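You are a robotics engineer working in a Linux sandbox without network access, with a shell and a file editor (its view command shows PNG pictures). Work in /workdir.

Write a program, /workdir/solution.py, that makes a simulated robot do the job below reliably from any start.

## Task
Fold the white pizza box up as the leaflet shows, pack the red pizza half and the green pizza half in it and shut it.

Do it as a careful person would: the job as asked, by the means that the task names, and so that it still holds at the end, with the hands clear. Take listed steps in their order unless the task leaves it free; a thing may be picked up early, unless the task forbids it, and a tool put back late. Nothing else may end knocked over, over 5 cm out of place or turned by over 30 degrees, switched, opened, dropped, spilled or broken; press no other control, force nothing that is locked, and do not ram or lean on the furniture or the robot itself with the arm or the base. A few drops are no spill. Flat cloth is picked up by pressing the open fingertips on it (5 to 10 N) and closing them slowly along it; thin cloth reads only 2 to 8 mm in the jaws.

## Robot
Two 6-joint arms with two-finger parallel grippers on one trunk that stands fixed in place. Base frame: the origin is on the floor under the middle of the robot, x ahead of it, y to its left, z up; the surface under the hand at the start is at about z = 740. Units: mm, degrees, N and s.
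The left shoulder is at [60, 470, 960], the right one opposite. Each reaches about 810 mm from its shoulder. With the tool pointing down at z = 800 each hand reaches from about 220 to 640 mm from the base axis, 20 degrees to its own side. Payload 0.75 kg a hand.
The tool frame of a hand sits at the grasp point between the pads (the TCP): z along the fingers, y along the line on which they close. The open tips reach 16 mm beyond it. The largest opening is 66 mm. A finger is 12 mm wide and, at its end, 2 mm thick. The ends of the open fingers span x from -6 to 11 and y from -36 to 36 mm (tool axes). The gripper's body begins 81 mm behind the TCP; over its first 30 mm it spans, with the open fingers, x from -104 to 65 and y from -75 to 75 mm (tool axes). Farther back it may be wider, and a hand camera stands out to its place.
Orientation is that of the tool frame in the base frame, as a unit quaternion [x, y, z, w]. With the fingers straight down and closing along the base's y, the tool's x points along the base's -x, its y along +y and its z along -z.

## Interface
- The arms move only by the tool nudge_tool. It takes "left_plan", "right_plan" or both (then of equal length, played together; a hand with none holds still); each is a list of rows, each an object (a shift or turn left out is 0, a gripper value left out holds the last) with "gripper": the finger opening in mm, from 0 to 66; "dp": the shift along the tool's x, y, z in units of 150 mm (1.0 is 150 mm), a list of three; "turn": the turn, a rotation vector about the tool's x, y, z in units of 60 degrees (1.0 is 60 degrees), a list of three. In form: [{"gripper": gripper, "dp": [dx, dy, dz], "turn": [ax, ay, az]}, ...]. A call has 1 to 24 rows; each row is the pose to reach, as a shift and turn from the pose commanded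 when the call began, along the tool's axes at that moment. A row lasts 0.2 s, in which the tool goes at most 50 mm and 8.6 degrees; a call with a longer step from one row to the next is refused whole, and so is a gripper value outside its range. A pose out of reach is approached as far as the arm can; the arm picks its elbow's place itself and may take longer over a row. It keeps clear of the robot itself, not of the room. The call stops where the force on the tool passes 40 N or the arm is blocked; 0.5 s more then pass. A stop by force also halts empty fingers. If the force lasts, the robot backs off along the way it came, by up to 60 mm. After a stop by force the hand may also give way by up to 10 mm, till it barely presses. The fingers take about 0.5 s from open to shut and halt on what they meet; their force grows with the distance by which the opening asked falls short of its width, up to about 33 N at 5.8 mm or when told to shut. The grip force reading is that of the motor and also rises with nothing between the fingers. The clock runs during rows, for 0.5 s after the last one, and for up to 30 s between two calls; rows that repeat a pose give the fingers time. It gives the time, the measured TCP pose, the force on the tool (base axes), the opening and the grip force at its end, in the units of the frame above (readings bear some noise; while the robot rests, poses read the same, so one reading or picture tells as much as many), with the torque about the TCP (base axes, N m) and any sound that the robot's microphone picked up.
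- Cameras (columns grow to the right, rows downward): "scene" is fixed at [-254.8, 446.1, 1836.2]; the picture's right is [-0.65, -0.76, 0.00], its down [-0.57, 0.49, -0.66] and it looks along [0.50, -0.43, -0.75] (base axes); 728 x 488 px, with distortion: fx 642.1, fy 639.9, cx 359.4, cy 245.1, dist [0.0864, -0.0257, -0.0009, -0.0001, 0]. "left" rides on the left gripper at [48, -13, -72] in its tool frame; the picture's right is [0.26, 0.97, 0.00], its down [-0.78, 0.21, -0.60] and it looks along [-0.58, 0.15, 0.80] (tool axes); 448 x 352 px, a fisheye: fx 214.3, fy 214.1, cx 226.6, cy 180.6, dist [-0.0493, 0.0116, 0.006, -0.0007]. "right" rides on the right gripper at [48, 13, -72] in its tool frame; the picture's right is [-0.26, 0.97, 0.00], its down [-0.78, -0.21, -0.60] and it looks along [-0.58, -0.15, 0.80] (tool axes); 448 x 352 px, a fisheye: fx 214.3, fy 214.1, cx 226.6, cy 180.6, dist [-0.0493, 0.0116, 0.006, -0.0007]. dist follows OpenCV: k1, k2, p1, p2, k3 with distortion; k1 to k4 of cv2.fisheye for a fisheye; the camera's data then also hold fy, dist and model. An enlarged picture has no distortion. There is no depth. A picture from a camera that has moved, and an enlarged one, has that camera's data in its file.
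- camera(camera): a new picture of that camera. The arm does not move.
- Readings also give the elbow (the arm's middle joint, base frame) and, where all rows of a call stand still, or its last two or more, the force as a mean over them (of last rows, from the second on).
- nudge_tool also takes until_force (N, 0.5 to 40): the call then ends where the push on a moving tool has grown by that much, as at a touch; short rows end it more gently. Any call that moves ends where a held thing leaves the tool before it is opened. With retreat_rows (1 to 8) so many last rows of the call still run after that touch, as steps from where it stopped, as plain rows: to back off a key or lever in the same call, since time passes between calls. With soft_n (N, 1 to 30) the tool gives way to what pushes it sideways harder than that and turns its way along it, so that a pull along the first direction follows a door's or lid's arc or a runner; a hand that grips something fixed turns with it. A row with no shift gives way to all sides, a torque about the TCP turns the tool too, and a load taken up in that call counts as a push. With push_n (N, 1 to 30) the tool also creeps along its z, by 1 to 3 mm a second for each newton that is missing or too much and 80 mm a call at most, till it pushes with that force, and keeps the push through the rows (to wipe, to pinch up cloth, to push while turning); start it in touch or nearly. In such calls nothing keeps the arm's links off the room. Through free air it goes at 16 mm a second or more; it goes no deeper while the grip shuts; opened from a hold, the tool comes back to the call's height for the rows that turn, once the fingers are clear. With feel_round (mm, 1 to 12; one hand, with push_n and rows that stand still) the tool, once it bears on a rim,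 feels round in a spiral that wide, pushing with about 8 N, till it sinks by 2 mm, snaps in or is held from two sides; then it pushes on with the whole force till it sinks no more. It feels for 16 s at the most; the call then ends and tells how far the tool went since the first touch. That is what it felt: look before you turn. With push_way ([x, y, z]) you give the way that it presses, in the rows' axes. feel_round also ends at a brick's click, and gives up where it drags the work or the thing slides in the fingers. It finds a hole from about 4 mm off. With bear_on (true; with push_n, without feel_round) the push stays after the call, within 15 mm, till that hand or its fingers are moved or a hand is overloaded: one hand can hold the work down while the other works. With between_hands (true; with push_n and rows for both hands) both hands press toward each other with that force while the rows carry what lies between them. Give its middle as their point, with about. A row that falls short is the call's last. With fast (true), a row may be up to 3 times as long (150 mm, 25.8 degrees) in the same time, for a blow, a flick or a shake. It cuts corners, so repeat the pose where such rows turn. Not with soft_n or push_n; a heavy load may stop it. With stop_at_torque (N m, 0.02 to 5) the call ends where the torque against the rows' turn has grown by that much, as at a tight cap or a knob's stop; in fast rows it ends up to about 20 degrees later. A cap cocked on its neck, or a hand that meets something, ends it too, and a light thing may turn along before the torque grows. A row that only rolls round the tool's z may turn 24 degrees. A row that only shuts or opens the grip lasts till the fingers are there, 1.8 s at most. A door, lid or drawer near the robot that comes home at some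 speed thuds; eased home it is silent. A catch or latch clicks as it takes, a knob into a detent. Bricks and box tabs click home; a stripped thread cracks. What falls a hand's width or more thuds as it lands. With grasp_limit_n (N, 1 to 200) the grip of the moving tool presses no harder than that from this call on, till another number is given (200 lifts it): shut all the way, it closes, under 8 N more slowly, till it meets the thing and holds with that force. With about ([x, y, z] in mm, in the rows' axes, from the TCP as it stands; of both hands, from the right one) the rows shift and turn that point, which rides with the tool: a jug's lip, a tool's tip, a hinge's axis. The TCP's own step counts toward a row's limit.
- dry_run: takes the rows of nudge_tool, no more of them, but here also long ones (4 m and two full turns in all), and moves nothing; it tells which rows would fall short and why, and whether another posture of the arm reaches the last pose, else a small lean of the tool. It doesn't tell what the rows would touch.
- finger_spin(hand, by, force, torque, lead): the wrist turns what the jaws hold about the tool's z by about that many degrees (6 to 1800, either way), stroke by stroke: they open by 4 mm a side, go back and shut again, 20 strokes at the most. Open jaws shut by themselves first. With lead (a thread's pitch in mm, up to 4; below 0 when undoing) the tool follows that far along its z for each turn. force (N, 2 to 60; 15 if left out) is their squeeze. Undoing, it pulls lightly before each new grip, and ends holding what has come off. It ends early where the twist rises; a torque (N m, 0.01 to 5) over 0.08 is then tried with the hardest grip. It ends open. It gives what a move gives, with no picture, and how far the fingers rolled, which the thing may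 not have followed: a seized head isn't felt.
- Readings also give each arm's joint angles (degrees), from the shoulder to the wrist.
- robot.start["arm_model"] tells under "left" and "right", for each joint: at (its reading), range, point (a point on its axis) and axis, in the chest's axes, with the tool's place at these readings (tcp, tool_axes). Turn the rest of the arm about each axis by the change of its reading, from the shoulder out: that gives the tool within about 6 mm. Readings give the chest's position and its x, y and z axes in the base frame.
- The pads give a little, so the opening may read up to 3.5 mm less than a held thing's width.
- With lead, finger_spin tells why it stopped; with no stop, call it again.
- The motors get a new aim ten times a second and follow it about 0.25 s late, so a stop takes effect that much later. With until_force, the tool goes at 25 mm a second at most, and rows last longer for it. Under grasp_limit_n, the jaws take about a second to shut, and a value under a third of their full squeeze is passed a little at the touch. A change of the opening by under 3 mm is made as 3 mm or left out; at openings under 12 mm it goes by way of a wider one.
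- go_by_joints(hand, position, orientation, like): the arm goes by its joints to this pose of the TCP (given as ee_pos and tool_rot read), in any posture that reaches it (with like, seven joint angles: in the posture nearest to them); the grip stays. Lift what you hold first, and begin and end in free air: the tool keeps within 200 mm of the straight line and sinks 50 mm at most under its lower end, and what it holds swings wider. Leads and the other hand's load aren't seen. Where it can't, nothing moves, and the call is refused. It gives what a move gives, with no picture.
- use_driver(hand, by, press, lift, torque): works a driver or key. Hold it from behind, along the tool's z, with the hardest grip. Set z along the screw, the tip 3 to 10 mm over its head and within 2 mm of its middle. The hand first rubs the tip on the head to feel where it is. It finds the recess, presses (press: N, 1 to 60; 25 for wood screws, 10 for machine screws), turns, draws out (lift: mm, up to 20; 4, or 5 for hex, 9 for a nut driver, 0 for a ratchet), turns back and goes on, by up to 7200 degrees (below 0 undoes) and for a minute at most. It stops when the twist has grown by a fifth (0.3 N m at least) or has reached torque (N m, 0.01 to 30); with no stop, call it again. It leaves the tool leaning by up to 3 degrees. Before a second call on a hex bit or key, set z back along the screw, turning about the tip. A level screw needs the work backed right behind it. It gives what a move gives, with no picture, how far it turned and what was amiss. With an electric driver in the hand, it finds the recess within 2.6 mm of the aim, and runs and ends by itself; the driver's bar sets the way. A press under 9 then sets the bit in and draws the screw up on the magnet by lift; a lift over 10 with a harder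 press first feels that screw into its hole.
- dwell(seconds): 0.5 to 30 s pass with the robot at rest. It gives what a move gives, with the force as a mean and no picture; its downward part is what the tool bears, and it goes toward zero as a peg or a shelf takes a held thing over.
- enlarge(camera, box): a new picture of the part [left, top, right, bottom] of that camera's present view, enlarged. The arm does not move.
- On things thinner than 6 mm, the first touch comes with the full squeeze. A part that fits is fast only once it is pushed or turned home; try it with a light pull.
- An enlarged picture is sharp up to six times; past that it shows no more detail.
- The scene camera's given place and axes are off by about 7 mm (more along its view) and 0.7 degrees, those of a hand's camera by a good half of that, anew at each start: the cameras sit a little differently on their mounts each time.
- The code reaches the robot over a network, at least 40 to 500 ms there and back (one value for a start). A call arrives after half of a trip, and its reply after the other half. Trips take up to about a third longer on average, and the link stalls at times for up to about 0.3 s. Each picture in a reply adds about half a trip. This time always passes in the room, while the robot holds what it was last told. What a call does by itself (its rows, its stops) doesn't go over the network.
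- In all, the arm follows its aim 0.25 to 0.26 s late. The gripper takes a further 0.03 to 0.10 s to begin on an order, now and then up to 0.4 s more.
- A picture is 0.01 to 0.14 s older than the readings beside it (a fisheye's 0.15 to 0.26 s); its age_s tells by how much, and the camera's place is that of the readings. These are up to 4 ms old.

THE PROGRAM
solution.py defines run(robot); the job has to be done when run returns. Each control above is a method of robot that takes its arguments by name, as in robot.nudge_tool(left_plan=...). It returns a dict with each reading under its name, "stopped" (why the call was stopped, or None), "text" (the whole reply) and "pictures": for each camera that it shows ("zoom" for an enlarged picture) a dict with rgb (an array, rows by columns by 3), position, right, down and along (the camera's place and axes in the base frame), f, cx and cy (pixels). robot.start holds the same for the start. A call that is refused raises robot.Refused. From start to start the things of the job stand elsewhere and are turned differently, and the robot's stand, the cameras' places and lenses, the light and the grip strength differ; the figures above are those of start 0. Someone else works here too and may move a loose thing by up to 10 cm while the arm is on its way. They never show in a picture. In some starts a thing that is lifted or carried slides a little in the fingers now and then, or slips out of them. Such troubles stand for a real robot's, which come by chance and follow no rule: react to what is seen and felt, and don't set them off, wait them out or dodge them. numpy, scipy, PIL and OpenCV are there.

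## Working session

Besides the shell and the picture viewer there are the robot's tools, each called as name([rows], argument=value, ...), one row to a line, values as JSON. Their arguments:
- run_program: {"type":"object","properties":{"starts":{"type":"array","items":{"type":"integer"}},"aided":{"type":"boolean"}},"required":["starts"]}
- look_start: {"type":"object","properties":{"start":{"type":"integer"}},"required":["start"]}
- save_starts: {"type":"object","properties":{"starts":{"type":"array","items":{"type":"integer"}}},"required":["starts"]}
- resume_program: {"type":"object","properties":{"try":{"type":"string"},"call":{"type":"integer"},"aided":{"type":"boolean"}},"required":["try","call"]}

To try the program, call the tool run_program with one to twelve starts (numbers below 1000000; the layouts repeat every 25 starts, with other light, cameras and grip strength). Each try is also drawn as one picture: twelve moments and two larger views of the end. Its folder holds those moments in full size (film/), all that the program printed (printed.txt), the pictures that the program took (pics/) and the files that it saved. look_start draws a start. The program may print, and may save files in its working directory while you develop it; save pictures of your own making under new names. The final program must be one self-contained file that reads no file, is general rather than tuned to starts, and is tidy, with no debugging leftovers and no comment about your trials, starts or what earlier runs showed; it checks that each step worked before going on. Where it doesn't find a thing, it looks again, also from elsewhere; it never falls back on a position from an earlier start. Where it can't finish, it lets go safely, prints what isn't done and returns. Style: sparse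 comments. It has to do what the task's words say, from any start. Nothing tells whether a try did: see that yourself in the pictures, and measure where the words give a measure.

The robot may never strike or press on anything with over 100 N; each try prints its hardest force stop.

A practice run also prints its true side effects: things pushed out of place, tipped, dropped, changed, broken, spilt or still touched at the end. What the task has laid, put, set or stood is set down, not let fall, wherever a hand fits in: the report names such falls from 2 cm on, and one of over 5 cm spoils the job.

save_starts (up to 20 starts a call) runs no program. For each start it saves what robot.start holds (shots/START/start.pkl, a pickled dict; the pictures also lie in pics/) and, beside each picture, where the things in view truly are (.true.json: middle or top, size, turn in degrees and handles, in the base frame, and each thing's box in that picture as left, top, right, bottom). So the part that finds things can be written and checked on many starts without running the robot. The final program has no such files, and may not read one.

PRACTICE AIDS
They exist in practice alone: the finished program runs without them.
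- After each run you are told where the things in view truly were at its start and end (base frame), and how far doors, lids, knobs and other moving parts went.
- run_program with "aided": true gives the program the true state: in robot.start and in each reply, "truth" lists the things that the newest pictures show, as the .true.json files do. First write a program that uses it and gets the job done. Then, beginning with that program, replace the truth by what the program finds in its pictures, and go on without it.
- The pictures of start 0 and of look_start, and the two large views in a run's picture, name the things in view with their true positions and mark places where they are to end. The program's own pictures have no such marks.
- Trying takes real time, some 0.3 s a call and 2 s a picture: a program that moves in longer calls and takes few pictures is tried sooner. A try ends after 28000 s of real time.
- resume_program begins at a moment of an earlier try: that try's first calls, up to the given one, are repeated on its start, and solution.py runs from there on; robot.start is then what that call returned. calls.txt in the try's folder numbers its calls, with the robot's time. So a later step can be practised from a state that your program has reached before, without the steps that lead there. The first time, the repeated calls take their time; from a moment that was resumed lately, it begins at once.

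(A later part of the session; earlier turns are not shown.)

```bash
cd /workdir && cat dev/head.py dev/model.py dev/arm.py
```

```text
"""Folds the pizza box as its leaflet shows, packs both pizza halves in it and shuts it."""
import cv2
import numpy as np
from scipy.ndimage import map_coordinates
from scipy.optimize import least_squares
from scipy.spatial.transform import Rotation

HANDS = ('left', 'right')
TABLE = 740.0
UP = np.array([0.0, 0.0, 1.0])


class Failed(Exception):
    pass


# ---------------------------------------------------------------- geometry
def unit(v):
    v = np.asarray(v, float)
    return v / np.linalg.norm(v, axis=-1, keepdims=True)


def rot(v):
    angle = np.sqrt(v[0] ** 2 + v[1] ** 2 + v[2] ** 2)
    if angle < 1e-12:
        return np.eye(3)
    x, y, z = v[0] / angle, v[1] / angle, v[2] / angle
    K = np.array([[0, -z, y], [z, 0, -x], [-y, x, 0]])
    return np.eye(3) + np.sin(angle) * K + (1 - np.cos(angle)) * K @ K


def rotvec(R):
    return Rotation.from_matrix(R).as_rotvec()


def pose(p, R):
    T = np.eye(4)
    T[:3, :3], T[:3, 3] = R, p
    return T


def inv(T):
    return pose(-T[:3, :3].T @ T[:3, 3], T[:3, :3].T)


def apply(T, points):
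    return np.asarray(points, float) @ T[:3, :3].T + T[:3, 3]


def small(x):
    """The pose of a shift in mm and a rotation vector in degrees."""
    return pose(x[:3], rot(np.radians(x[3:6])))


def gap(A, B):
    """Shift (mm) and turn (degrees) from A to B, in the outer axes."""
    return np.r_[B[:3, 3] - A[:3, 3], np.degrees(rotvec(B[:3, :3] @ A[:3, :3].T))]


def shifted(T, by):
    return pose(T[:3, 3] + by, T[:3, :3])


def blend(A, B, t):
    return pose(A[:3, 3] + (B[:3, 3] - A[:3, 3]) * t, A[:3, :3] @ rot(rotvec(A[:3, :3].T @ B[:3, :3]) * t))


def planar(x, y, yaw):
    return pose([x, y, TABLE], rot(UP * np.radians(yaw)))


def frame(z, y):
    z = unit(z)
    y = unit(np.asarray(y, float) - z * np.dot(y, z))
    return np.column_stack([np.cross(y, z), y, z])


def sind(a):
    return np.sin(np.radians(a))


def cosd(a):
    return np.cos(np.radians(a))


# ---------------------------------------------------------------- the box
# Box frame: origin on the table under the middle of the base, +Y to the front wall, +X to the left side.
CARD = 3.0


def mirrored(points):
    return [(-x, y) for x, y in points[::-1]]


def whole(half):
    return half + mirrored(half)


def blank_panels():
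    """Name -> (parent, point on the crease, way from the crease into the panel, outline when flat)."""
    panels = {
        'base': (None, (0, 0), (0, 0), whole([(76.5, -69), (76.5, 69)])),
        'front': ('base', (0, 69), (0, 1), whole([(76.5, 69), (77.8, 75), (77.8, 114)])),
        'top': ('front', (0, 114), (0, 1), whole([(73.5, 114), (73.5, 121)])),
        'inner': ('top', (0, 121), (0, 1), whole([(73.5, 121), (70.6, 164.3), (59, 164.3), (57, 167.3),
                                                  (26, 167.3), (24, 164.3)])),
        'back': ('base', (0, -69), (0, -1), whole([(76.5, -114), (76.5, -69)])),
        'lid': ('back', (0, -114), (0, -1), whole([(72.5, -242), (72.5, -114)])),
        'flap': ('lid', (0, -242), (0, -1), whole([(55.7, -278.7), (67, -242)])),
    }
    pairs = {
        'side': ('base', (76.5, 0), (1, 0), [(76.5, -66), (121.2, -66), (121.2, 66), (76.5, 66)]),
        'fear': ('side', (0, 66), (0, 1), [(79.6, 66), (119.5, 66), (119.5, 105), (109.5, 125), (79.6, 125)]),
        'bear': ('side', (0, -66), (0, -1), [(79.6, -117.6), (109.5, -117.6), (119.5, -98), (119.5, -66), (79.6, -66)]),
        'wing': ('lid', (72.2, 0), (1, 0), [(72.2, -235.3), (108.9, -221), (108.9, -160.6), (101.5, -146.5),
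                                            (93.5, -134.5), (86.5, -126.5), (79, -122), (72.2, -120.8)]),
    }
    for name, (parent, (x, y), (u, v), outline) in pairs.items():
        paired = parent == 'side'
        panels[name + 'L'] = (parent + 'L' * paired, (x, y), (u, v), outline)
        panels[name + 'R'] = (parent + 'R' * paired, (-x, y), (-u, v), mirrored(outline))
    return panels


PANELS = blank_panels()
NAMES = list(PANELS)
HINGES = NAMES[1:]
SLOTS = [[(x, 61), (x, 65.6), (x + 36, 65.6), (x + 36, 61)] for x in (-59.5, 23.5)]


def panel_poses(angles):
    """Each panel's map from the flat blank's middle plane to the box frame."""
    poses = {'base': pose([0, 0, CARD / 2], np.eye(3))}
    for name in HINGES:
        parent, (x, y), (u, v), _ = PANELS[name]
        R = rot(np.array([v, -u, 0.0]) * np.radians(angles.get(name, 0.0)))
        poses[name] = poses[parent] @ pose(np.array([x, y, 0.0]) - R @ [x, y, 0.0], R)
    return poses


def within(outline, xy):
    inside = np.zeros(len(xy), bool)
    for (x0, y0), (x1, y1) in zip(outline, outline[1:] + outline[:1]):
        if y0 != y1:
            inside ^= ((y0 > xy[:, 1]) != (y1 > xy[:, 1])) & (xy[:, 0] < x0 + (xy[:, 1] - y0) * (x1 - x0) / (y1 - y0))
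    return inside


def edge_samples(spacing=4.0):
    """Points along all outlines: panel, place, outward normal and whether the edge is a crease."""
    rows = []
    for k, name in enumerate(NAMES):
        for outline in [PANELS[name][3]] + (SLOTS if name == 'base' else []):
            for a, b in zip(outline, outline[1:] + outline[:1]):
                a, b = np.array(a, float), np.array(b, float)
                n = int(round(np.linalg.norm(b - a) / spacing))
                out = unit([b[1] - a[1], a[0] - b[0]])
                rows += [(k, *(a + (b - a) * (i + .5) / n), *out) for i in range(n)]
    rows = np.array(rows)
    beyond = rows[:, 1:3] + .8 * rows[:, 3:5]
    crease = np.any([within(PANELS[n][3], beyond) & (rows[:, 0] != k) for k, n in enumerate(NAMES)], axis=0)
    flat = np.zeros((len(rows), 1))
    return rows[:, 0].astype(int), np.hstack([rows[:, 1:3], flat]), np.hstack([rows[:, 3:5], flat]), crease


EDGE_PANEL, EDGE_AT, EDGE_OUT, EDGE_CREASE = edge_samples()


# ---------------------------------------------------------------- the arms
TIP = np.array([3.4, 0.0, 16.5])                        # middle of the shut fingertips, tool axes
FRICTION = np.array([.29, .58, .36, .13, .10, .27])     # degrees by which each joint trails its aim
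SAG = np.array([0, .135, .135, 0, 0, 0])                # degrees per N m of the arm's own weight
GIVE = np.array([.55, .27, .25, .6, .25, 3.0])          # degrees per N m of a load


def block(x, y, z):
    return np.array([(a, b, c) for a in x for b in y for c in z], float)


def hand_parts(width, side):
    """Convex hulls that cover the gripper, in tool axes."""
    finger = np.vstack([block((-1.6, 8.4), (0, 2.5), [16.5]), block((-25, 19), (5.5, 25), [-40]),
                        block((-27, 30), (7, 26), (-48, -60)), block((-20, 20), (7, 26), [-78])])
    finger[:, 1] += width / 2
    return [finger, finger * [1, -1, 1], block((-22, 22), (-75, 75), (-76, -106)),
            block((38, 66), (-13 * side - 14, -13 * side + 14), (-71, -95)), block((-36, 32), (-24, 24), (-100, -215)),
            np.vstack([block((-62, -100), (-23, 23), [-100]), block((-30, -114), (-23, 23), (-118, -142))])]


class Arm:
    """An arm's kinematics, with what has been learned of its joint offsets and its camera's mount."""

    def __init__(self, hand, start):
        model = start['arm_model'][hand]
        self.hand, self.side = hand, 1 if hand == 'left' else -1
        self.used = [k for k, axis in enumerate(model['axis']) if np.any(axis)]
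        chest = pose(start['chest position'], np.array(start['chest axes']).T)
        self.zero = np.array(model['at'])[self.used]
        self.limits = np.array(model['range'])[self.used]
        self.points = apply(chest, np.array(model['point'])[self.used])
        self.axes = unit(np.array(model['axis'])[self.used] @ chest[:3, :3].T)
        self.tool = chest @ pose(model['tcp'], Rotation.from_matrix(np.array(model['tool_axes']).T).as_matrix())
        self.offsets, self.base, self.mount, self.bias = np.zeros(6), np.zeros(3), np.zeros(6), np.zeros(6)
        self.update(start)
        self.aim, self.goal, self.push = self.read, self.read, np.zeros(3)

    def update(self, reply):
        self.read = pose(reply[self.hand + '_ee_pos'], Rotation.from_quat(reply[self.hand + '_tool_rot']).as_matrix())
        self.q = np.array(reply[self.hand + '_joint angles'])[self.used]
        self.width = reply[self.hand + '_width']
        self.force = np.array(reply[self.hand + '_force'])
        self.torque = np.array(reply[self.hand + '_torque'])

    def forward(self, q):
        """The tool's pose, each joint's axis and a point on it."""
        R, p = np.eye(3), np.zeros(3)
        axes, points = [], []
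        for angle, axis, point in zip(np.radians(q - self.zero), self.axes, self.points):
            axes.append(R @ axis)
            points.append(R @ point + p)
            R = R @ rot(axis * angle)
            p = points[-1] - R @ point
        return pose(p, R) @ self.tool, np.array(axes), np.array(points)

    def jacobian(self, q):
        T, axes, points = self.forward(q)
        return T, np.vstack([np.cross(axes, T[:3, 3] - points).T * np.pi / 180, axes.T])

    def solve(self, target, q):
        """Joint angles for a pose, found from q on, and how far they miss it."""
        weight = np.array([1, 1, 1, 4, 4, 4.0])
        for _ in range(40):
            T, J = self.jacobian(q)
            miss, J = gap(T, target) * weight, J * weight[:, None]
            step = np.linalg.solve(J.T @ J + .02 * np.eye(6), J.T @ miss)
            if abs(step).max() < .01:
                break
            q = np.clip(q + step * min(1, 12 / abs(step).max()), *self.limits.T)
        return q, np.linalg.norm(miss)

    def joints_for(self, target, q):
        """The joint readings at which the tool truly is at the target."""
        q, miss = self.solve(shifted(target, -self.base), q + self.offsets)
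        return q - self.offsets, miss

    def error(self, q):
        """The map from where the tool is read to where it is."""
        return shifted(self.forward(q + self.offsets)[0], self.base) @ inv(self.forward(q)[0])

    def sag(self, q):
        T, axes, points = self.forward(q)
        loads = [(8, 1, .4 * points[1] + .6 * points[2]), (7, 2, .45 * points[2] + .55 * points[4]),
                 (8, 5, apply(T, [-10, 0, -120]))]
        torque = [sum(w * axes[j] @ np.cross(at - points[j], UP) for w, k, at in loads if k >= j) for j in range(6)]
        return SAG * torque / 1000 + self.bias

    def strain(self, q, push):
        """How far the joints' aims must lie ahead for the fingertips to push with that force."""
        T, axes, points = self.forward(q)
        return GIVE * (np.cross(axes, apply(T, TIP) - points) @ push) / 1000

    @property
    def true(self):
        return self.error(self.q) @ self.read

    @property
    def tip(self):
        return apply(self.true, TIP)

    def parts(self, q=None, width=None):
        """Convex hulls that cover the gripper and the links, in the base frame."""
        T, _, points = self.forward((self.q if q is None else q) + self.offsets)
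        hulls = [apply(T, part) for part in hand_parts(self.width if width is None else width, self.side)]
        cube = block((-1, 1), (-1, 1), (-1, 1))
        for a, b, radius in ((1, 2, 42), (2, 4, 32)):
            hulls.append(np.vstack([points[a] + radius * cube, points[b] + radius * cube]))
        return [hull + self.base for hull in hulls]


def tool_at(point, R, finger=0.0):
    """The tool's pose that puts a fingertip (so far along the tool's y from the middle) at a point."""
    return pose(point - R @ (TIP + [0, finger, 0]), R)


class Robot:
    """Moves the hands to true poses, making up for the joints' offsets, sag and friction."""

    def __init__(self, robot):
        self.robot = robot
        self.arms = {hand: Arm(hand, robot.start) for hand in HANDS}
        self.left, self.right = self.arms.values()
        self.heard = ''

    def call(self, name, **arguments):
        reply = self.last = getattr(self.robot, name)(**arguments)
        if 'left_ee_pos' in reply:
            for arm in self.arms.values():
                arm.update(reply)
        self.heard += ' '.join(line for line in reply['text'].splitlines() if 'sound' in line or 'heard' in line)
        return reply

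    def other(self, arm):
        return self.right if arm is self.left else self.left

    def swing(self, arm, target):
        """A long way through free air; it also makes the commanded pose known again."""
        q, _ = arm.joints_for(target, posture(arm, target))
        aim = arm.forward(q + arm.sag(q))[0]
        self.call('go_by_joints', hand=arm.hand, position=aim[:3, 3].tolist(), like=np.insert(q, 2, 0).tolist(),
                  orientation=Rotation.from_matrix(aim[:3, :3]).as_quat().tolist())
        arm.aim, arm.goal = aim, target

    def aims(self, arm, poses, pushes):
        """Poses to command so that the tool passes through the given ones with the given pushes."""
        q = arm.solve(arm.read, arm.q)[0]
        last = q + arm.strain(q, arm.push)
        way = np.clip((arm.solve(arm.aim, q)[0] - last - arm.sag(q)) / FRICTION, -1, 1)
        aims = []
        for target, push in zip(poses, pushes):
            q, miss = arm.joints_for(target, q)
            if miss > 3:
                raise Failed(f'the {arm.hand} hand does not reach {target[:3, 3].round()}')
            ahead = q + arm.strain(q, push)
            way, last = np.clip(way + (ahead - last) / .07, -1, 1), ahead
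            aims.append(arm.forward(ahead + arm.sag(q) + FRICTION * way)[0])
        return aims

    def move(self, paths, grip=None, step=30.0, rest=0, **options):
        """Takes each arm of paths through its poses, or pairs of pose and push. Tells whether it got there."""
        paths = {arm: [p if isinstance(p, tuple) else (p, np.zeros(3)) for p in (path if isinstance(path, list) else [path])]
                 for arm, path in paths.items()}
        poses, pushes = {arm: [] for arm in paths}, {arm: [] for arm in paths}
        last = {arm: (arm.goal, arm.push) for arm in paths}
        for k in range(max(map(len, paths.values()))):
            ahead = {arm: path[min(k, len(path) - 1)] for arm, path in paths.items()}
            gaps = np.array([np.r_[gap(last[arm][0], ahead[arm][0]), ahead[arm][1] - last[arm][1]] for arm in paths])
            count = int((np.linalg.norm(gaps.reshape(-1, 3, 3), axis=2) / [step, 5.5, 4]).max()) + 1
            for arm in paths:
                for t in np.arange(1, count + 1) / count:
                    poses[arm].append(blend(last[arm][0], ahead[arm][0], t))
                    pushes[arm].append(last[arm][1] * (1 - t) + np.multiply(ahead[arm][1], t))
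            last = {arm: (T, np.asarray(push, float)) for arm, (T, push) in ahead.items()}
        aims = {arm: self.aims(arm, poses[arm], pushes[arm]) for arm in paths}
        aims = {arm: aim + aim[-1:] * rest for arm, aim in aims.items()}
        for first in range(0, len(aims[next(iter(aims))]), 24):
            plans = {}
            for arm in paths:
                steps = [inv(arm.aim) @ aim for aim in aims[arm][first:first + 24]]
                rows = [{'dp': (D[:3, 3] / 150).tolist(), 'turn': (np.degrees(rotvec(D[:3, :3])) / 60).tolist()}
                        for D in steps]
                if grip and arm in grip:
                    rows[0]['gripper'] = float(grip[arm])
                plans[arm.hand + '_plan'] = rows
            reply = self.call('nudge_tool', **plans, **options)
            if reply['stopped']:
                print('stopped:', reply['stopped'])
                for arm in paths:
                    arm.aim, arm.goal, arm.push = arm.read, arm.true, np.zeros(3)
                return False
            for arm in paths:
                arm.aim = aims[arm][first:first + 24][-1]
        for arm in paths:
            arm.goal, arm.push = last[arm]
        return True

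    def reach(self, paths, grip=None, within=1.2, **options):
        """A move through free air that is corrected till the fingertips are where they should be."""
        for attempt in range(4):
            before = {arm: arm.q for arm in paths}
            if not self.move(paths, grip, **options):
                return False
            off = {}
            for arm in paths:
                q = arm.solve(arm.read, arm.q)[0]
                wanted = arm.joints_for(arm.goal, q)[0]
                moved = abs(q - before[arm]) > .15
                arm.bias += np.clip(wanted - q, -.4, .4) * np.where(moved, .5, .35) * [1, 1, 1, .5, 1, .5]
                arm.bias = np.clip(arm.bias, -1.5, 1.5)
                off[arm] = np.linalg.norm(arm.tip - apply(arm.goal, TIP))
            paths, grip = {arm: arm.goal for arm in paths if off[arm] > within}, None
            if not paths:
                break
        return True


def posture(arm, target):
    """A first guess of the joint angles for a pose, with the elbow up and the wrist bent downward."""
    wrist = apply(target, [0, 0, -200]) - arm.points[1]
    q = np.array([-arm.side * np.degrees(np.arctan2(wrist[1], wrist[0])), 20, 100, 0, 50, 0])
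    guesses = [arm.solve(target, q + [0, 0, 0, 0, 0, roll]) for roll in (0, -100, 100)]
    return min(guesses, key=lambda g: g[1] + 5 * (g[0][4] < 0) + abs(g[0][5]) / 100)[0]
```

```bash
cd /workdir && cat dev/work.py
```

```text
# ---------------------------------------------------------------- folding
ENDS = block((-1.4, 8.2), (-2, 2), [16.5])


def facing(box, lean, x):
    """Tool axes with the fingers leaning by these angles toward the box's X and Y, and the tool's x along about x."""
    z = unit([np.tan(np.radians(lean[0])), np.tan(np.radians(lean[1])), -1])
    return box.pose[:3, :3] @ frame(z, np.cross(z, [*x, 0]))


def tip_at(point, R, finger=0.0):
    """The tool's pose with the lowest corner of the shut tips, or of one finger's inner face, at a point."""
    corners = (block((-1.4, 8.2), [finger], [16.5]) if finger else ENDS) @ R.T
    weights = np.exp(-corners[:, 2] * 2)
    low = weights @ corners / weights.sum()
    return pose(point - [low[0], low[1], corners[:, 2].min()], R)


def crossing(arm, A, B):
    """Poses from A to B that roll the hand the way its wrist allows."""
    home = np.arctan2(*(arm.points[0] - B[:3, 3])[1::-1])
    rolls = [(np.arctan2(-T[0, 1], T[1, 1]) - home + np.pi) % (2 * np.pi) - np.pi for T in (A @ FLIP, B @ FLIP)]
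    poses = []
    for t in (.25, .5, .75):
        roll = home + (1 - t) * rolls[0] + t * rolls[1]
        between = (1 - t) * A + t * B
        poses.append(tool_at(apply(between, TIP), frame(between[:3, 2], [np.sin(roll), -np.cos(roll), 0])))
    return poses + [B]


FLIP = np.diag([1.0, -1, -1, 1])


class Crease:
    """A place on a crease: where its panel's outer face lies at each angle."""

    def __init__(self, box, name, along):
        parent, (x, y), (u, v), _ = PANELS[name]
        T = box.panels()[parent]
        self.origin = apply(T, [x if u else along, y if v else along, 0])
        self.flat, self.inside = T[:3, :3] @ [u, v, 0], T[:3, 2]

    def out(self, angle):
        return cosd(angle) * self.flat + sind(angle) * self.inside

    def at(self, angle, radius, off=0.0):
        return self.origin + radius * self.out(angle) - (CARD / 2 + off) * self.out(angle + 90)


class Job:
    def __init__(self, bot, box):
        self.bot, self.box, self.left, self.right = bot, box, bot.left, bot.right
        self.holder = None

    def at(self, *point):
        return apply(self.box.pose, point)

    def hover(self, targets, grip=None, height=75.0, exact=True):
        """Takes hands up, over and down to poses."""
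        paths = {}
        for arm, T in targets.items():
            high = [shifted(P, UP * max(0.0, TABLE + height - apply(P, TIP)[2])) for P in (arm.goal, T)]
            paths[arm] = high
        self.bot.move({arm: path[0] for arm, path in paths.items()})
        self.bot.move({arm: crossing(arm, *path) for arm, path in paths.items()}, grip)
        if exact:
            self.bot.reach(targets)

    def home(self, *arms):
        self.hover({arm: tool_at(self.at(-10, arm.side * 150 - 20, 95), facing(self.box, (5, -22 * arm.side), (0, arm.side)))
                    for arm in arms or (self.left, self.right)}, exact=False)

    def hold(self, arm, spot, lean, x=None, force=20.0):
        T = tip_at(self.at(*spot, CARD), facing(self.box, lean, x or (0, -arm.side)))
        self.hover({arm: shifted(T, 10 * UP)}, {arm: 0})
        self.holder = arm, T, force
        self.bot.move({arm: [T, (T, -force * UP)]}, step=5)

    def release(self):
        arm, T, _ = self.holder
        self.bot.move({arm: [T, shifted(T, 12 * UP)]}, step=8)
        self.holder = None

    def work(self, arm, path, **options):
        """A move of one hand while the other holds the card down and takes up half of the push."""
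        path = [p if isinstance(p, tuple) else (p, np.zeros(3)) for p in path]
        holder, T, force = self.holder
        return self.bot.move({arm: path, holder: [(T, -.5 * push * [1, 1, 0] - force * UP) for _, push in path]}, **options)

    def scoop(self, arm, crease, length, R, push=16.0):
        """Lifts a flat panel's edge by friction till its crease keeps a bend. Tells whether the finger kept the edge."""
        out, finger = crease.flat, np.sign(R[:, 1] @ crease.flat) * arm.width / 2
        edge = crease.at(0, length)

        def beside(x, z):
            return tip_at(edge + x * out + z * UP, R, finger)

        def where():
            return (apply(arm.true, TIP + [0, finger, 0]) - edge) @ np.c_[out, UP]

        self.bot.reach({arm: beside(4, 12)}, within=2)
        self.work(arm, [beside(4, 0), (beside(4, 0), -6 * UP), (beside(-2, 0), -7 * out - 7 * UP),
                        (beside(-1, 0), -push * out - 7 * UP)], step=5)
        before = where()
        path, angle = [(beside(-1, 0), -push * out - UP)], 0
        while angle < 60:
            path += [(beside(length * (cosd(a) - 1) - 1, length * sind(a)), -push * out + 2 * UP) for a in (angle + 4, angle + 8)]
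            angle += 8
            if angle < 24:
                continue
            self.work(arm, path, step=2)
            path, (x, z) = [], where()
            slip = before[0] - x - length + np.sqrt(max(length ** 2 - z ** 2, 0))
            print('scoop', before, angle, '%.1f %.1f slip %.1f' % (x, z, slip))
            if slip > 5 or z > length * sind(26):
                break
        self.work(arm, [beside(0, z), beside(10, z)])
        return slip < 5

    def turn_up(self, arm, crease, length, R, upto, force=4.0, width=24):
        """Gets under a panel's raised edge and turns it over its crease."""
        finger = np.sign(R[:, 1] @ crease.flat) * width / 2
        path = [tip_at(crease.at(0, length + 6) + UP, R, finger)]
        self.bot.move({arm: tip_at(crease.at(0, length + 10) + 22 * UP, R, finger)})
        self.bot.move({arm: arm.goal}, {arm: width}, rest=3)
        self.bot.reach({arm: path[0]}, within=2)
        for angle in np.linspace(10, upto, int(upto / 10)):
            point = crease.at(angle, length) - 10 * crease.out(max(angle, 80))
            point[2] = max(point[2], TABLE + 1)
            push = (force + max(0, angle - 125) / 4) * crease.out(angle + 90) - max(0, 12 - angle / 6) * crease.out(angle)
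            path.append((tip_at(point, R, finger), push))
        self.work(arm, path, step=6)
        T, push = path[-1]
        for extra in (4, 8, 12, 0):
            self.bot.call('dwell', seconds=3)
            short = gap(arm.true, T)[:3] @ crease.out(upto + 90)
            print('short %.1f' % short, arm.force)
            if short < 0 or arm.force[2] > 26 or not extra:
                break
            self.work(arm, [(T, push + extra * crease.out(upto + 90))])
        self.bot.call('dwell', seconds=5)
        return [tip_at(crease.at(a, length - 10, 8), R, finger) for a in np.arange(upto, 69, -15)]

    def slide(self, target):
        for attempt in range(6):
            off = gap(self.box.pose, target)
            print('slide', off)
            if np.hypot(*off[:2]) < 6 and abs(off[5]) < 2:
                return
            spots = {self.left: (0, 90, 3), self.right: (0, -225, 3)}
            axes = {arm: tilted((5, -20 * arm.side), (arm.side, 0, 0)) for arm in spots}
            self.hover({arm: tip_at(self.at(*spots[arm]) + 10 * UP, axes[arm]) for arm in spots},
                       dict.fromkeys(spots, 0), height=20 if attempt else 75)
            paths = {}
            for arm, spot in spots.items():
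                points = [apply(blend(self.box.pose, target, t), spot) for t in np.linspace(0, 1, 5)]
                poses = [tip_at(point, axes[arm]) for point in points]
                push = 4 * unit(points[-1] - points[0]) - 10 * UP
                paths[arm] = [poses[0], (poses[0], -10 * UP)] + [(T, push) for T in poses] + [poses[-1], shifted(poses[-1], 15 * UP)]
            self.bot.move(paths, step=8)
            self.look()

    def fold_side(self, name, arm, lean):
        box, sign, holder = self.box, 1 if name == 'sideL' else -1, self.bot.other(arm)
        R = facing(box, (-5 * sign, -lean * arm.side), (0, arm.side))
        crease = Crease(box, name, 0)
        self.hold(holder, *(((-42, -5), (4, 27)) if sign > 0 else ((60, -5), (-14, 30))), force=23)
        self.hover({arm: tip_at(crease.at(0, 49) + 15 * UP, R, np.sign(R[:, 1] @ crease.flat) * 33)}, {arm: 66})
        for attempt in range(4):
            if self.scoop(arm, crease, 44.7, R):
                break
        self.look('scooped')
        back = self.turn_up(arm, Crease(box, name, 10 * arm.side), 44.7, R, 153, width=24 if sign > 0 else 66)
        self.look('over')
        self.work(arm, back)
        self.release()
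        self.home()
        box.angles.update({name: 90, 'fear' + name[-1]: -38, 'bear' + name[-1]: -38} if FAKE else {})
        self.look('back')

    def fold_ear(self, name, arm, upto=150):
        box, sign, end = self.box, 1 if name[-1] == 'L' else -1, arm.side
        crease = Crease(box, name, 88 * sign)
        angles = np.linspace(box.angles[name] - 8, upto, 18)
        poses = []
        for a in angles:
            lean = sign * np.interp(a, (45, 90, 150), (-4, 0, 18)), -end * np.interp(a, (0, 90, 150), (4, 22, 25))
            R = facing(box, lean, (0, end))
            poses.append(tool_at(crease.at(a, 46 + 3 * end, 1 + 4 * abs(sind(a))), R, 15 * np.sign(R[:, 1] @ box.pose[:3, 0] * sign)))
        self.hover({arm: poses[0]}, {arm: 30})
        path = [(T, 3 * crease.out(a + 90)) for a, T in zip(angles, poses)]
        self.work(arm, path[:8], step=8)
        self.look('half')
        self.work(arm, path[8:], step=8)
        self.bot.call('dwell', seconds=5)
        self.look('over+')
        self.work(arm, poses[:9:-1] + [shifted(poses[10], 50 * UP)])
        box.angles[name] = 85 if FAKE else box.angles[name]
        self.look('back')

    def fold_front(self):
        box, arm = self.box, self.left
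        R = facing(box, (12, -5), (-1, 0))
        crease = Crease(box, 'front', 0)
        self.hold(self.right, (0, -25), (-10, 31), (0, 1))
        self.hover({arm: tip_at(crease.at(0, 99) + 15 * UP, R, 33)}, {arm: 66})
        for attempt in range(4):
            self.scoop(arm, crease, 95.3, R, 10)
            break
        self.look('scooped')

        def pressing(front, roll, lean=20, width=66, force=4.0, radius=28):
            top = min(.75 * roll, 92)
            crease = Crease(box.copy(front=front, top=top), 'inner', 0)
            R = facing(box, (8, -lean), (-1, 0))
            return tool_at(crease.at(roll - top, radius), R, -width / 2), force * crease.out(roll - top + 90)

        R = facing(box, (8, -33), (-1, 0))
        self.hover({arm: tip_at(crease.at(0, 105) + 2 * UP, R)}, {arm: 0}, height=30)
        self.work(arm, [tip_at(crease.at(0, 90) + 2 * UP, R)] + [pressing(a, 0, 33 - a / 7, 0, 2, 32) for a in range(10, 91, 10)], step=8)
        self.look('up+')
        for width in range(11, 67, 11):
            self.work(arm, [pressing(90, 0, 20, width, 2, 32)], grip={arm: width}, step=3)
        mark(self, 'front')
        for roll in (30, 60, 90, 115):
            self.work(arm, [pressing(90, roll - 15), pressing(90, roll)], step=6)
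            self.look('roll %d+' % roll)
        for roll, lean, width in ((115, 20, 56), (115, 20, 46), (115, 20, 37), (135, 12, 30), (150, 7, 24), (165, 3, 17), (180, 0, 11), (180, 0, 5)):
            self.work(arm, [pressing(90, roll, lean, max(width, 10), 3 * (width > 35))], grip={arm: width}, step=3, rest=2)
            self.look('shut %d+' % width, 'left' if width in (37, 17, 5) else None)
```

```bash
cd /workdir && cat dev/vision.py dev/cal.py
```

```text
# ---------------------------------------------------------------- pictures
def sample(image, uv):
    return map_coordinates(image, [uv[..., 1], uv[..., 0]], order=1, mode='nearest')


class View:
    """A picture, its camera's pose, and the pixels that the robot itself hides."""

    def __init__(self, picture, place=None, slack=(7.0, .7)):
        self.data, self.slack = picture, slack
        self.rgb = picture['rgb'].astype(np.float32)
        axes = np.array([picture['right'], picture['down'], picture['along']]).T
        self.given = pose(picture['position'], Rotation.from_matrix(axes).as_matrix())
        self.pose = self.given if place is None else place @ self.given
        self.pale = cv2.GaussianBlur(self.rgb.min(axis=2), (0, 0), .7) + 12
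        self.height, self.width = self.pale.shape
        self.hidden = np.zeros(self.pale.shape, np.uint8)
        if picture.get('model') == 'fisheye':
            rows, columns = np.indices(self.pale.shape)
            self.hidden[np.hypot(columns - picture['cx'], rows - picture['cy']) > 1.0 * picture['f']] = 1

    def project(self, points, at=None):
        data, at = self.data, self.pose if at is None else at
        x, y, z = np.moveaxis((points - at[:3, 3]) @ at[:3, :3], -1, 0)
        if data.get('model') == 'fisheye':
            r = np.hypot(x, y) + 1e-9
            angle = np.arctan2(r, z)
            scale = angle * np.polyval([*data['dist'][::-1], 1], np.minimum(angle, 1.3) ** 2) / r
            x, y = x * scale, y * scale
        else:
            x, y = x / np.maximum(z, 1), y / np.maximum(z, 1)
            if data.get('model') == 'radial':
                k1, k2, p1, p2, k3 = data['dist']
                r2 = np.minimum(x * x + y * y, 1.5)
                scale = 1 + r2 * (k1 + r2 * (k2 + r2 * k3))
                x, y = (x * scale + 2 * p1 * x * y + p2 * (r2 + 2 * x * x),
                        y * scale + 2 * p2 * x * y + p1 * (r2 + 2 * y * y))
        return np.stack([data['f'] * x + data['cx'], data.get('fy', data['f']) * y + data['cy']], -1)

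    def hide(self, hulls, margin=3):
        mask = np.zeros_like(self.hidden)
        for hull in hulls:
            points = np.vstack([t * hull[:, None] + (1 - t) * hull for t in (.25, .5)]).reshape(-1, 3)
            ahead = unit(points - self.pose[:3, 3]) @ self.pose[:3, 2] > .15
            if ahead.sum() > 2:
                cv2.fillConvexPoly(mask, cv2.convexHull(self.project(points[ahead]).round().astype(np.int32)), 1)
        self.hidden |= cv2.dilate(mask, np.ones((2 * margin + 1,) * 2, np.uint8))

    def shows(self, uv):
        u, v = np.moveaxis(uv.round().astype(int), -1, 0)
        inside = (u > 2) & (u < self.width - 3) & (v > 2) & (v < self.height - 3)
        return inside & (self.hidden[v.clip(0, self.height - 1), u.clip(0, self.width - 1)] == 0)

    def normals(self, points, along, out, at=None):
        """The pixels of edge points and the edges' outward normals in the picture."""
        uv = self.project(points, at)
        n = unit(self.project(points + .3 * along, at) - uv + 1e-9)[:, ::-1] * [1, -1]
        return uv, n * np.sign(((self.project(points + .3 * out, at) - uv) * n).sum(1))[:, None]


def find_edges(image, uv, n, reach, either=False):
    """How far out along each normal the picture falls from bright to dark, and how steeply."""
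    s = np.arange(-reach - 1, reach + 1.1, .5)
    profile = sample(image, uv[:, None] + s[:, None] * n[:, None])
    fall = (profile[:, :-2] - profile[:, 2:]) / np.maximum(profile[:, :-2], profile[:, 2:]) ** .5
    fall = fall / profile.max(1)[:, None] ** .5
    fall = np.where(np.reshape(either, (-1, 1)), abs(fall), fall)
    s = s[1:-1]
    k = np.argmax(np.minimum(fall, .25 + .3 * fall) * np.exp(-.7 * (s / reach) ** 2), 1).clip(1, len(s) - 2)
    a, b, c = (fall[np.arange(len(k)), k + i] for i in (-1, 0, 1))
    return s[k] + .5 * np.clip(.5 * (a - c) / np.minimum(a - 2 * b + c, -1e-6), -1, 1), b


def finger_edges(width):
    """Points on the fingers' outline as their own camera sees it, with tangents and outward ways."""
    lines = [((-1.4, 0, 16.5), (8.2, 0, 16.5), 8, (0, -1, 1)), ((-1.4, 0, 16.5), (-13.8, 3.4, -18.5), 14, (-1, -1, 0)),
             ((8.2, 2.8, 16.5), (14.3, 15.5, -13.5), 14, (1, 1, .3))]
    rows = np.array([(np.add(a, np.subtract(b, a) * t) + [0, width / 2, 0], unit(np.subtract(b, a)), out)
                     for a, b, count, out in lines for t in np.linspace(.12, .88, count)])
    return np.moveaxis(np.vstack([rows, rows * [1, -1, 1]]), 1, 0)


def fit_mount(view, arm):
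    """How the hand camera sits on its mount, from the fingers' outline: estimate and information matrix."""
    points, along, out = finger_edges(arm.width)
    mount = inv(arm.read) @ view.given
    dark = 1000 / (cv2.GaussianBlur(view.rgb.max(axis=2), (0, 0), .6) + 25)
    coarse = np.log(cv2.GaussianBlur(dark, (0, 0), 1.5))
    shifts = np.stack(np.meshgrid(*[np.arange(-24, 25, 2)] * 2), -1).reshape(-1, 1, 2)
    options = []
    for depth in range(-15, 16, 3):
        uv, n = view.normals(points, along, out, mount @ small([0, 0, depth, 0, 0, 0]))
        score = np.clip(sample(coarse, uv + shifts - 3 * n) - sample(coarse, uv + shifts + 3 * n), -.3, .4).sum(1)
        options.append((score.max(), [*(-.47 * shifts[score.argmax(), 0]), depth, 0, 0, 0]))
    x = np.array(max(options)[1], float)
    bright = -1000 / dark
    prior = np.diag(1 / MOUNT_SPREAD ** 2)
    for reach in (6, 4, 3, 2, 2):
        uv, n = view.normals(points, along, out, mount @ small(x))
        d, strength = find_edges(bright - bright.min() + 20, uv, n, reach)
        J = np.stack([((view.project(points, mount @ small(x + .01 * e)) - uv) * n).sum(1) / .01 for e in np.eye(6)], 1)
        w = (strength > .02) / (1 + (d / (.25 * reach)) ** 2)
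        information = J.T @ (J * w[:, None])
        x = x + np.linalg.solve(information + prior, J.T @ (w * d) - prior @ x)
    return x, information


MOUNT_SPREAD = np.array([3, 3, 6, .25, .25, .25])


class Box:
    """Where the box stands and how far each crease is folded, in degrees."""

    def __init__(self, place, angles=None):
        self.pose = place
        self.angles = dict.fromkeys(HINGES, 0.0) | (angles or {})

    def copy(self, **angles):
        return Box(self.pose.copy(), self.angles | angles)

    def panels(self):
        return {name: self.pose @ T for name, T in panel_poses(self.angles).items()}

    def at(self, name, x, y, inside=0.0):
        """Where a point of the flat blank is now, in the box frame."""
        return apply(panel_poses(self.angles)[name], [x, y, inside])

    def covers(self, eye, points, panels, own, nearer):
        """Whether the sight line to each point meets another panel, before the point or anywhere."""
        met = np.zeros(len(points), bool)
        for k, name in enumerate(NAMES):
            local = inv(panels[name])
            e, p = apply(local, eye), apply(local, points)
            face = np.sign(e[2]) * CARD / 2
            t = (e[2] - face) / np.where(abs(e[2] - p[:, 2]) < 1e-6, 1e-6, e[2] - p[:, 2])
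            test = np.flatnonzero((t > 0) & (own != k) & ~met & ((t < .995) | (not nearer)))
            met[test] = within(PANELS[name][3], (e + t[test, None] * (p[test] - e))[:, :2])
        return met

    def edges(self, view):
        """The edge points that a view should show: panel, place, pixel, normal, and whether card lies behind."""
        panels, eye = self.panels(), view.pose[:3, 3]
        T = np.array([panels[name] for name in NAMES])[EDGE_PANEL]
        points = np.einsum('nij,nj->ni', T[:, :3, :3], EDGE_AT) + T[:, :3, 3]
        out, normal = np.einsum('nij,nj->ni', T[:, :3, :3], EDGE_OUT), T[:, :3, 2]
        along, sight = np.cross(normal, out), unit(eye - points)
        facing = (normal * sight).sum(1)
        aside = unit(np.cross(along, sight))
        aside *= np.sign((aside * out).sum(1))[:, None]
        points = points + CARD / 2 * np.where(EDGE_CREASE[:, None], aside, normal * np.sign(facing)[:, None])
        uv, n = view.normals(points, along, out)
        keep = view.shows(uv) & (abs(facing) > .12) & ((points - eye) @ view.pose[:3, 2] > 10)
        own, points, uv, n, aside, out, sight, crease = (
            a[keep] for a in (EDGE_PANEL, points, uv, n, aside, out, sight, EDGE_CREASE))
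        pixel = np.linalg.norm(points - eye, axis=1)[:, None] / view.data['f']
        backed = self.covers(eye, points + aside * (.5 + pixel), panels, own, False)
        keep = ~self.covers(eye, points - aside * pixel, panels, own, True) & ~(backed & crease)
        keep &= ~self.covers(eye, points + aside * .3, panels, own, True)
        faint = backed & (CARD * (out * sight).sum(1) < .7 * pixel[:, 0])
        return own[keep], points[keep], uv[keep], n[keep], faint[keep]


def lineage(name):
    return [] if name == 'base' else [name] + lineage(PANELS[name][0])


MOVES = np.array([[hinge in lineage(name) for hinge in HINGES] for name in NAMES])


def fit_box(box, views, spread, reaches=(8, 6, 4, 3, 2, 2)):
    """Fits the box and the cameras to the pictures' edges.

    spread says how unsure the box is: 'shift', 'turn', 'lift', 'tilt' and the creases by name.
    Gives each view's share of matching edge points and the information matrix of all unknowns.
    """
    loose = [spread.get(k, .01) for k in ('shift', 'shift', 'lift', 'tilt', 'tilt', 'turn', *HINGES)]
    size = len(loose)
    prior = np.diag(1 / np.r_[loose, np.repeat([view.slack for view in views], 3)] ** 2)
    x = np.zeros(len(prior))
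    for reach in reaches:
        panels = box.panels()
        creases = [(panels[h][:3, :3] @ [PANELS[h][2][1], -PANELS[h][2][0], 0], apply(panels[h], [*PANELS[h][1], 0]))
                   for h in HINGES]
        rows, found, weights, owners = [], [], [], []
        for k, view in enumerate(views):
            own, points, uv, n, faint = box.edges(view)
            zoom = max(1.0, view.data['f'] / np.linalg.norm(box.pose[:3, 3] - view.pose[:3, 3]) / 1.3)
            d, strength = find_edges(view.pale, uv, n, round(reach * zoom), faint)
            G = np.stack([((view.project(points + .1 * e) - uv) * n).sum(1) / .1 for e in np.eye(3)], 1)
            J = np.zeros((len(d), len(x)))
            J[:, :3], J[:, 3:6] = G, np.radians(np.cross(points - box.pose[:3, 3], G))
            for j, (axis, origin) in enumerate(creases):
                J[:, 6 + j] = MOVES[own, j] * np.radians(np.cross(points - origin, G) @ axis)
            J[:, size + 6 * k:size + 6 * k + 6] = -np.hstack([G, np.radians(np.cross(points - view.pose[:3, 3], G))])
            good = (strength * zoom ** .5 > np.where(faint, .03, .06)) & view.shows(uv + d[:, None] * n)
            rows.append(J / zoom), found.append(d / zoom), weights.append(good * np.where(faint, .3, 1.0))
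            owners.append(np.c_[own, np.full(len(d), k), faint])
        J, d, weight, step = np.vstack(rows), np.concatenate(found), np.concatenate(weights), np.zeros(len(x))
        for _ in range(4):
            w = weight / (1 + ((d - J @ step) / (.22 * reach)) ** 2)
            information = J.T @ (J * w[:, None])
            step = np.linalg.solve(information + prior, J.T @ (w * d) - prior @ x)
        x += step
        box.pose = pose(box.pose[:3, 3] + step[:3], rot(np.radians(step[3:6])) @ box.pose[:3, :3])
        for name, change in zip(HINGES, step[6:size]):
            box.angles[name] += change
        for view, change in zip(views, step[size:].reshape(-1, 6)):
            view.pose = pose(view.pose[:3, 3] + change[:3], rot(np.radians(change[3:])) @ view.pose[:3, :3])
    return Fit(np.vstack(owners), (weight > 0) & (abs(d - J @ step) < 1.0), information, prior)


class Fit:
    def __init__(self, owners, matches, information, prior):
        self.panel, self.view, self.clear = owners[:, 0], owners[:, 1], owners[:, 2] == 0
        self.matches, self.information = matches, information
        self.spread = dict(zip(['x', 'y', 'z', 'roll', 'pitch', 'turn'] + HINGES,
                               np.sqrt(np.diag(np.linalg.inv(information + prior)))))

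    def share(self, *names):
        """The share of the clear edge points of these panels that the pictures bear out, and their number."""
        chosen = self.clear & np.isin(self.panel, [NAMES.index(name) for name in names or NAMES])
        return self.matches[chosen].sum() / max(chosen.sum(), 1), chosen.sum()


def aim_camera(box, view, span=7):
    """Turns the camera of a view, by up to span degrees, till the box's edges fall on the picture's."""
    _, points, uv, n, faint = box.edges(view)
    points, n = points[~faint], n[~faint]
    coarse = np.log(cv2.GaussianBlur(view.pale, (0, 0), 2))
    grid = np.arange(-span, span + .1)
    poses = [view.pose @ small([0, 0, 0, a, b, c]) for a in grid for b in grid for c in (-.6 * span, 0, .6 * span)]
    uv = np.array([view.project(points, at) for at in poses])
    score = np.clip(sample(coarse, uv - 3 * n) - sample(coarse, uv + 3 * n), 0, .6) * view.shows(uv)
    view.pose = poses[score.sum(1).argmax()]


# ---------------------------------------------------------------- looking
def hand_view(bot, arm, slack=(.7, .2)):
    picture = bot.call('camera', camera=arm.hand)['pictures'][arm.hand]
    view = View(picture, arm.error(arm.q), slack)
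    view.pose = view.pose @ small(arm.mount)
    view.hide(arm.parts()[:3] + bot.other(arm).parts())
    return view


def tilted(lean, y):
    """Tool axes with the fingers leaning by these angles toward x and y, and closing along about y."""
    return frame([np.tan(np.radians(lean[0])), np.tan(np.radians(lean[1])), -1], y)


def calibrate(bot, box):
    """Learns both arms' offsets from pictures of the flat blank, taken in several postures."""
    seen = {arm: [] for arm in bot.arms.values()}
    mounts = {arm: [] for arm in seen}
    for lean_x, lean_y, roll, x, y, height in ((5, 20, 45, -20, 130, 140), (-15, 30, 85, 0, 120, 95),
                                               (25, 25, 10, -30, 120, 80), (5, 28, 125, 20, 115, 85),
                                               (0, 8, 80, -30, 125, 60)):
        targets = {arm: tool_at(box.pose[:3, 3] + box.pose[:3, :3] @ [x, arm.side * y - 50, height],
                                tilted((lean_x, -arm.side * lean_y), [arm.side * sind(roll), cosd(roll), 0]))
                   for arm in seen}
        bot.move(targets, rest=2)
        for arm in seen:
            view = hand_view(bot, arm, slack=(15, 4))
            mounts[arm].append(fit_mount(view, arm))
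            aim_camera(box, view)
            fit = fit_box(box.copy(), [view], {}, (10, 8, 6, 4, 3, 2, 2))
            print(arm.hand, fit.share(), mounts[arm][-1][0])
            if fit.share()[0] > .6 and fit.share()[1] > 100:
                seen[arm].append((arm.q, view.given, view.pose, fit.information[-6:, -6:]))
    arms = list(seen)
    spread = np.r_[20, 20, 3, np.tile(np.r_[1, .4, .5, 2.5, 2, 2.5, 2.5, 2.5, 2.5, MOUNT_SPREAD], 2)]
    floor = np.diag(np.repeat([.4, .1], 3) ** 2)

    def misfits(x):
        moved = box.pose @ small([x[0], x[1], 0, 0, 0, x[2]]) @ inv(box.pose)
        out = [x / spread]
        for arm, values in zip(arms, x[3:].reshape(2, -1)):
            arm.offsets, arm.base, arm.mount = np.split(values, [6, 9])
            for q, given, found, information in seen[arm]:
                miss = gap(arm.error(q) @ given @ small(arm.mount), moved @ found)
                out.append(np.linalg.solve(np.linalg.cholesky(np.linalg.inv(information + 1e-3 * np.eye(6)) + floor), miss))
            for mount, information in mounts[arm]:
                out.append(np.linalg.cholesky(information / len(mounts[arm]) + 1e-3 * np.eye(6)).T @ (arm.mount - mount))
        return np.concatenate(out)

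    result = least_squares(misfits, np.zeros(len(spread)), loss='soft_l1', f_scale=2)
    print('calibration', np.sqrt(np.mean(misfits(result.x) ** 2)), result.x)
    box.pose = box.pose @ small([result.x[0], result.x[1], 0, 0, 0, result.x[2]])
    for arm in arms:
        arm.goal = arm.true
```

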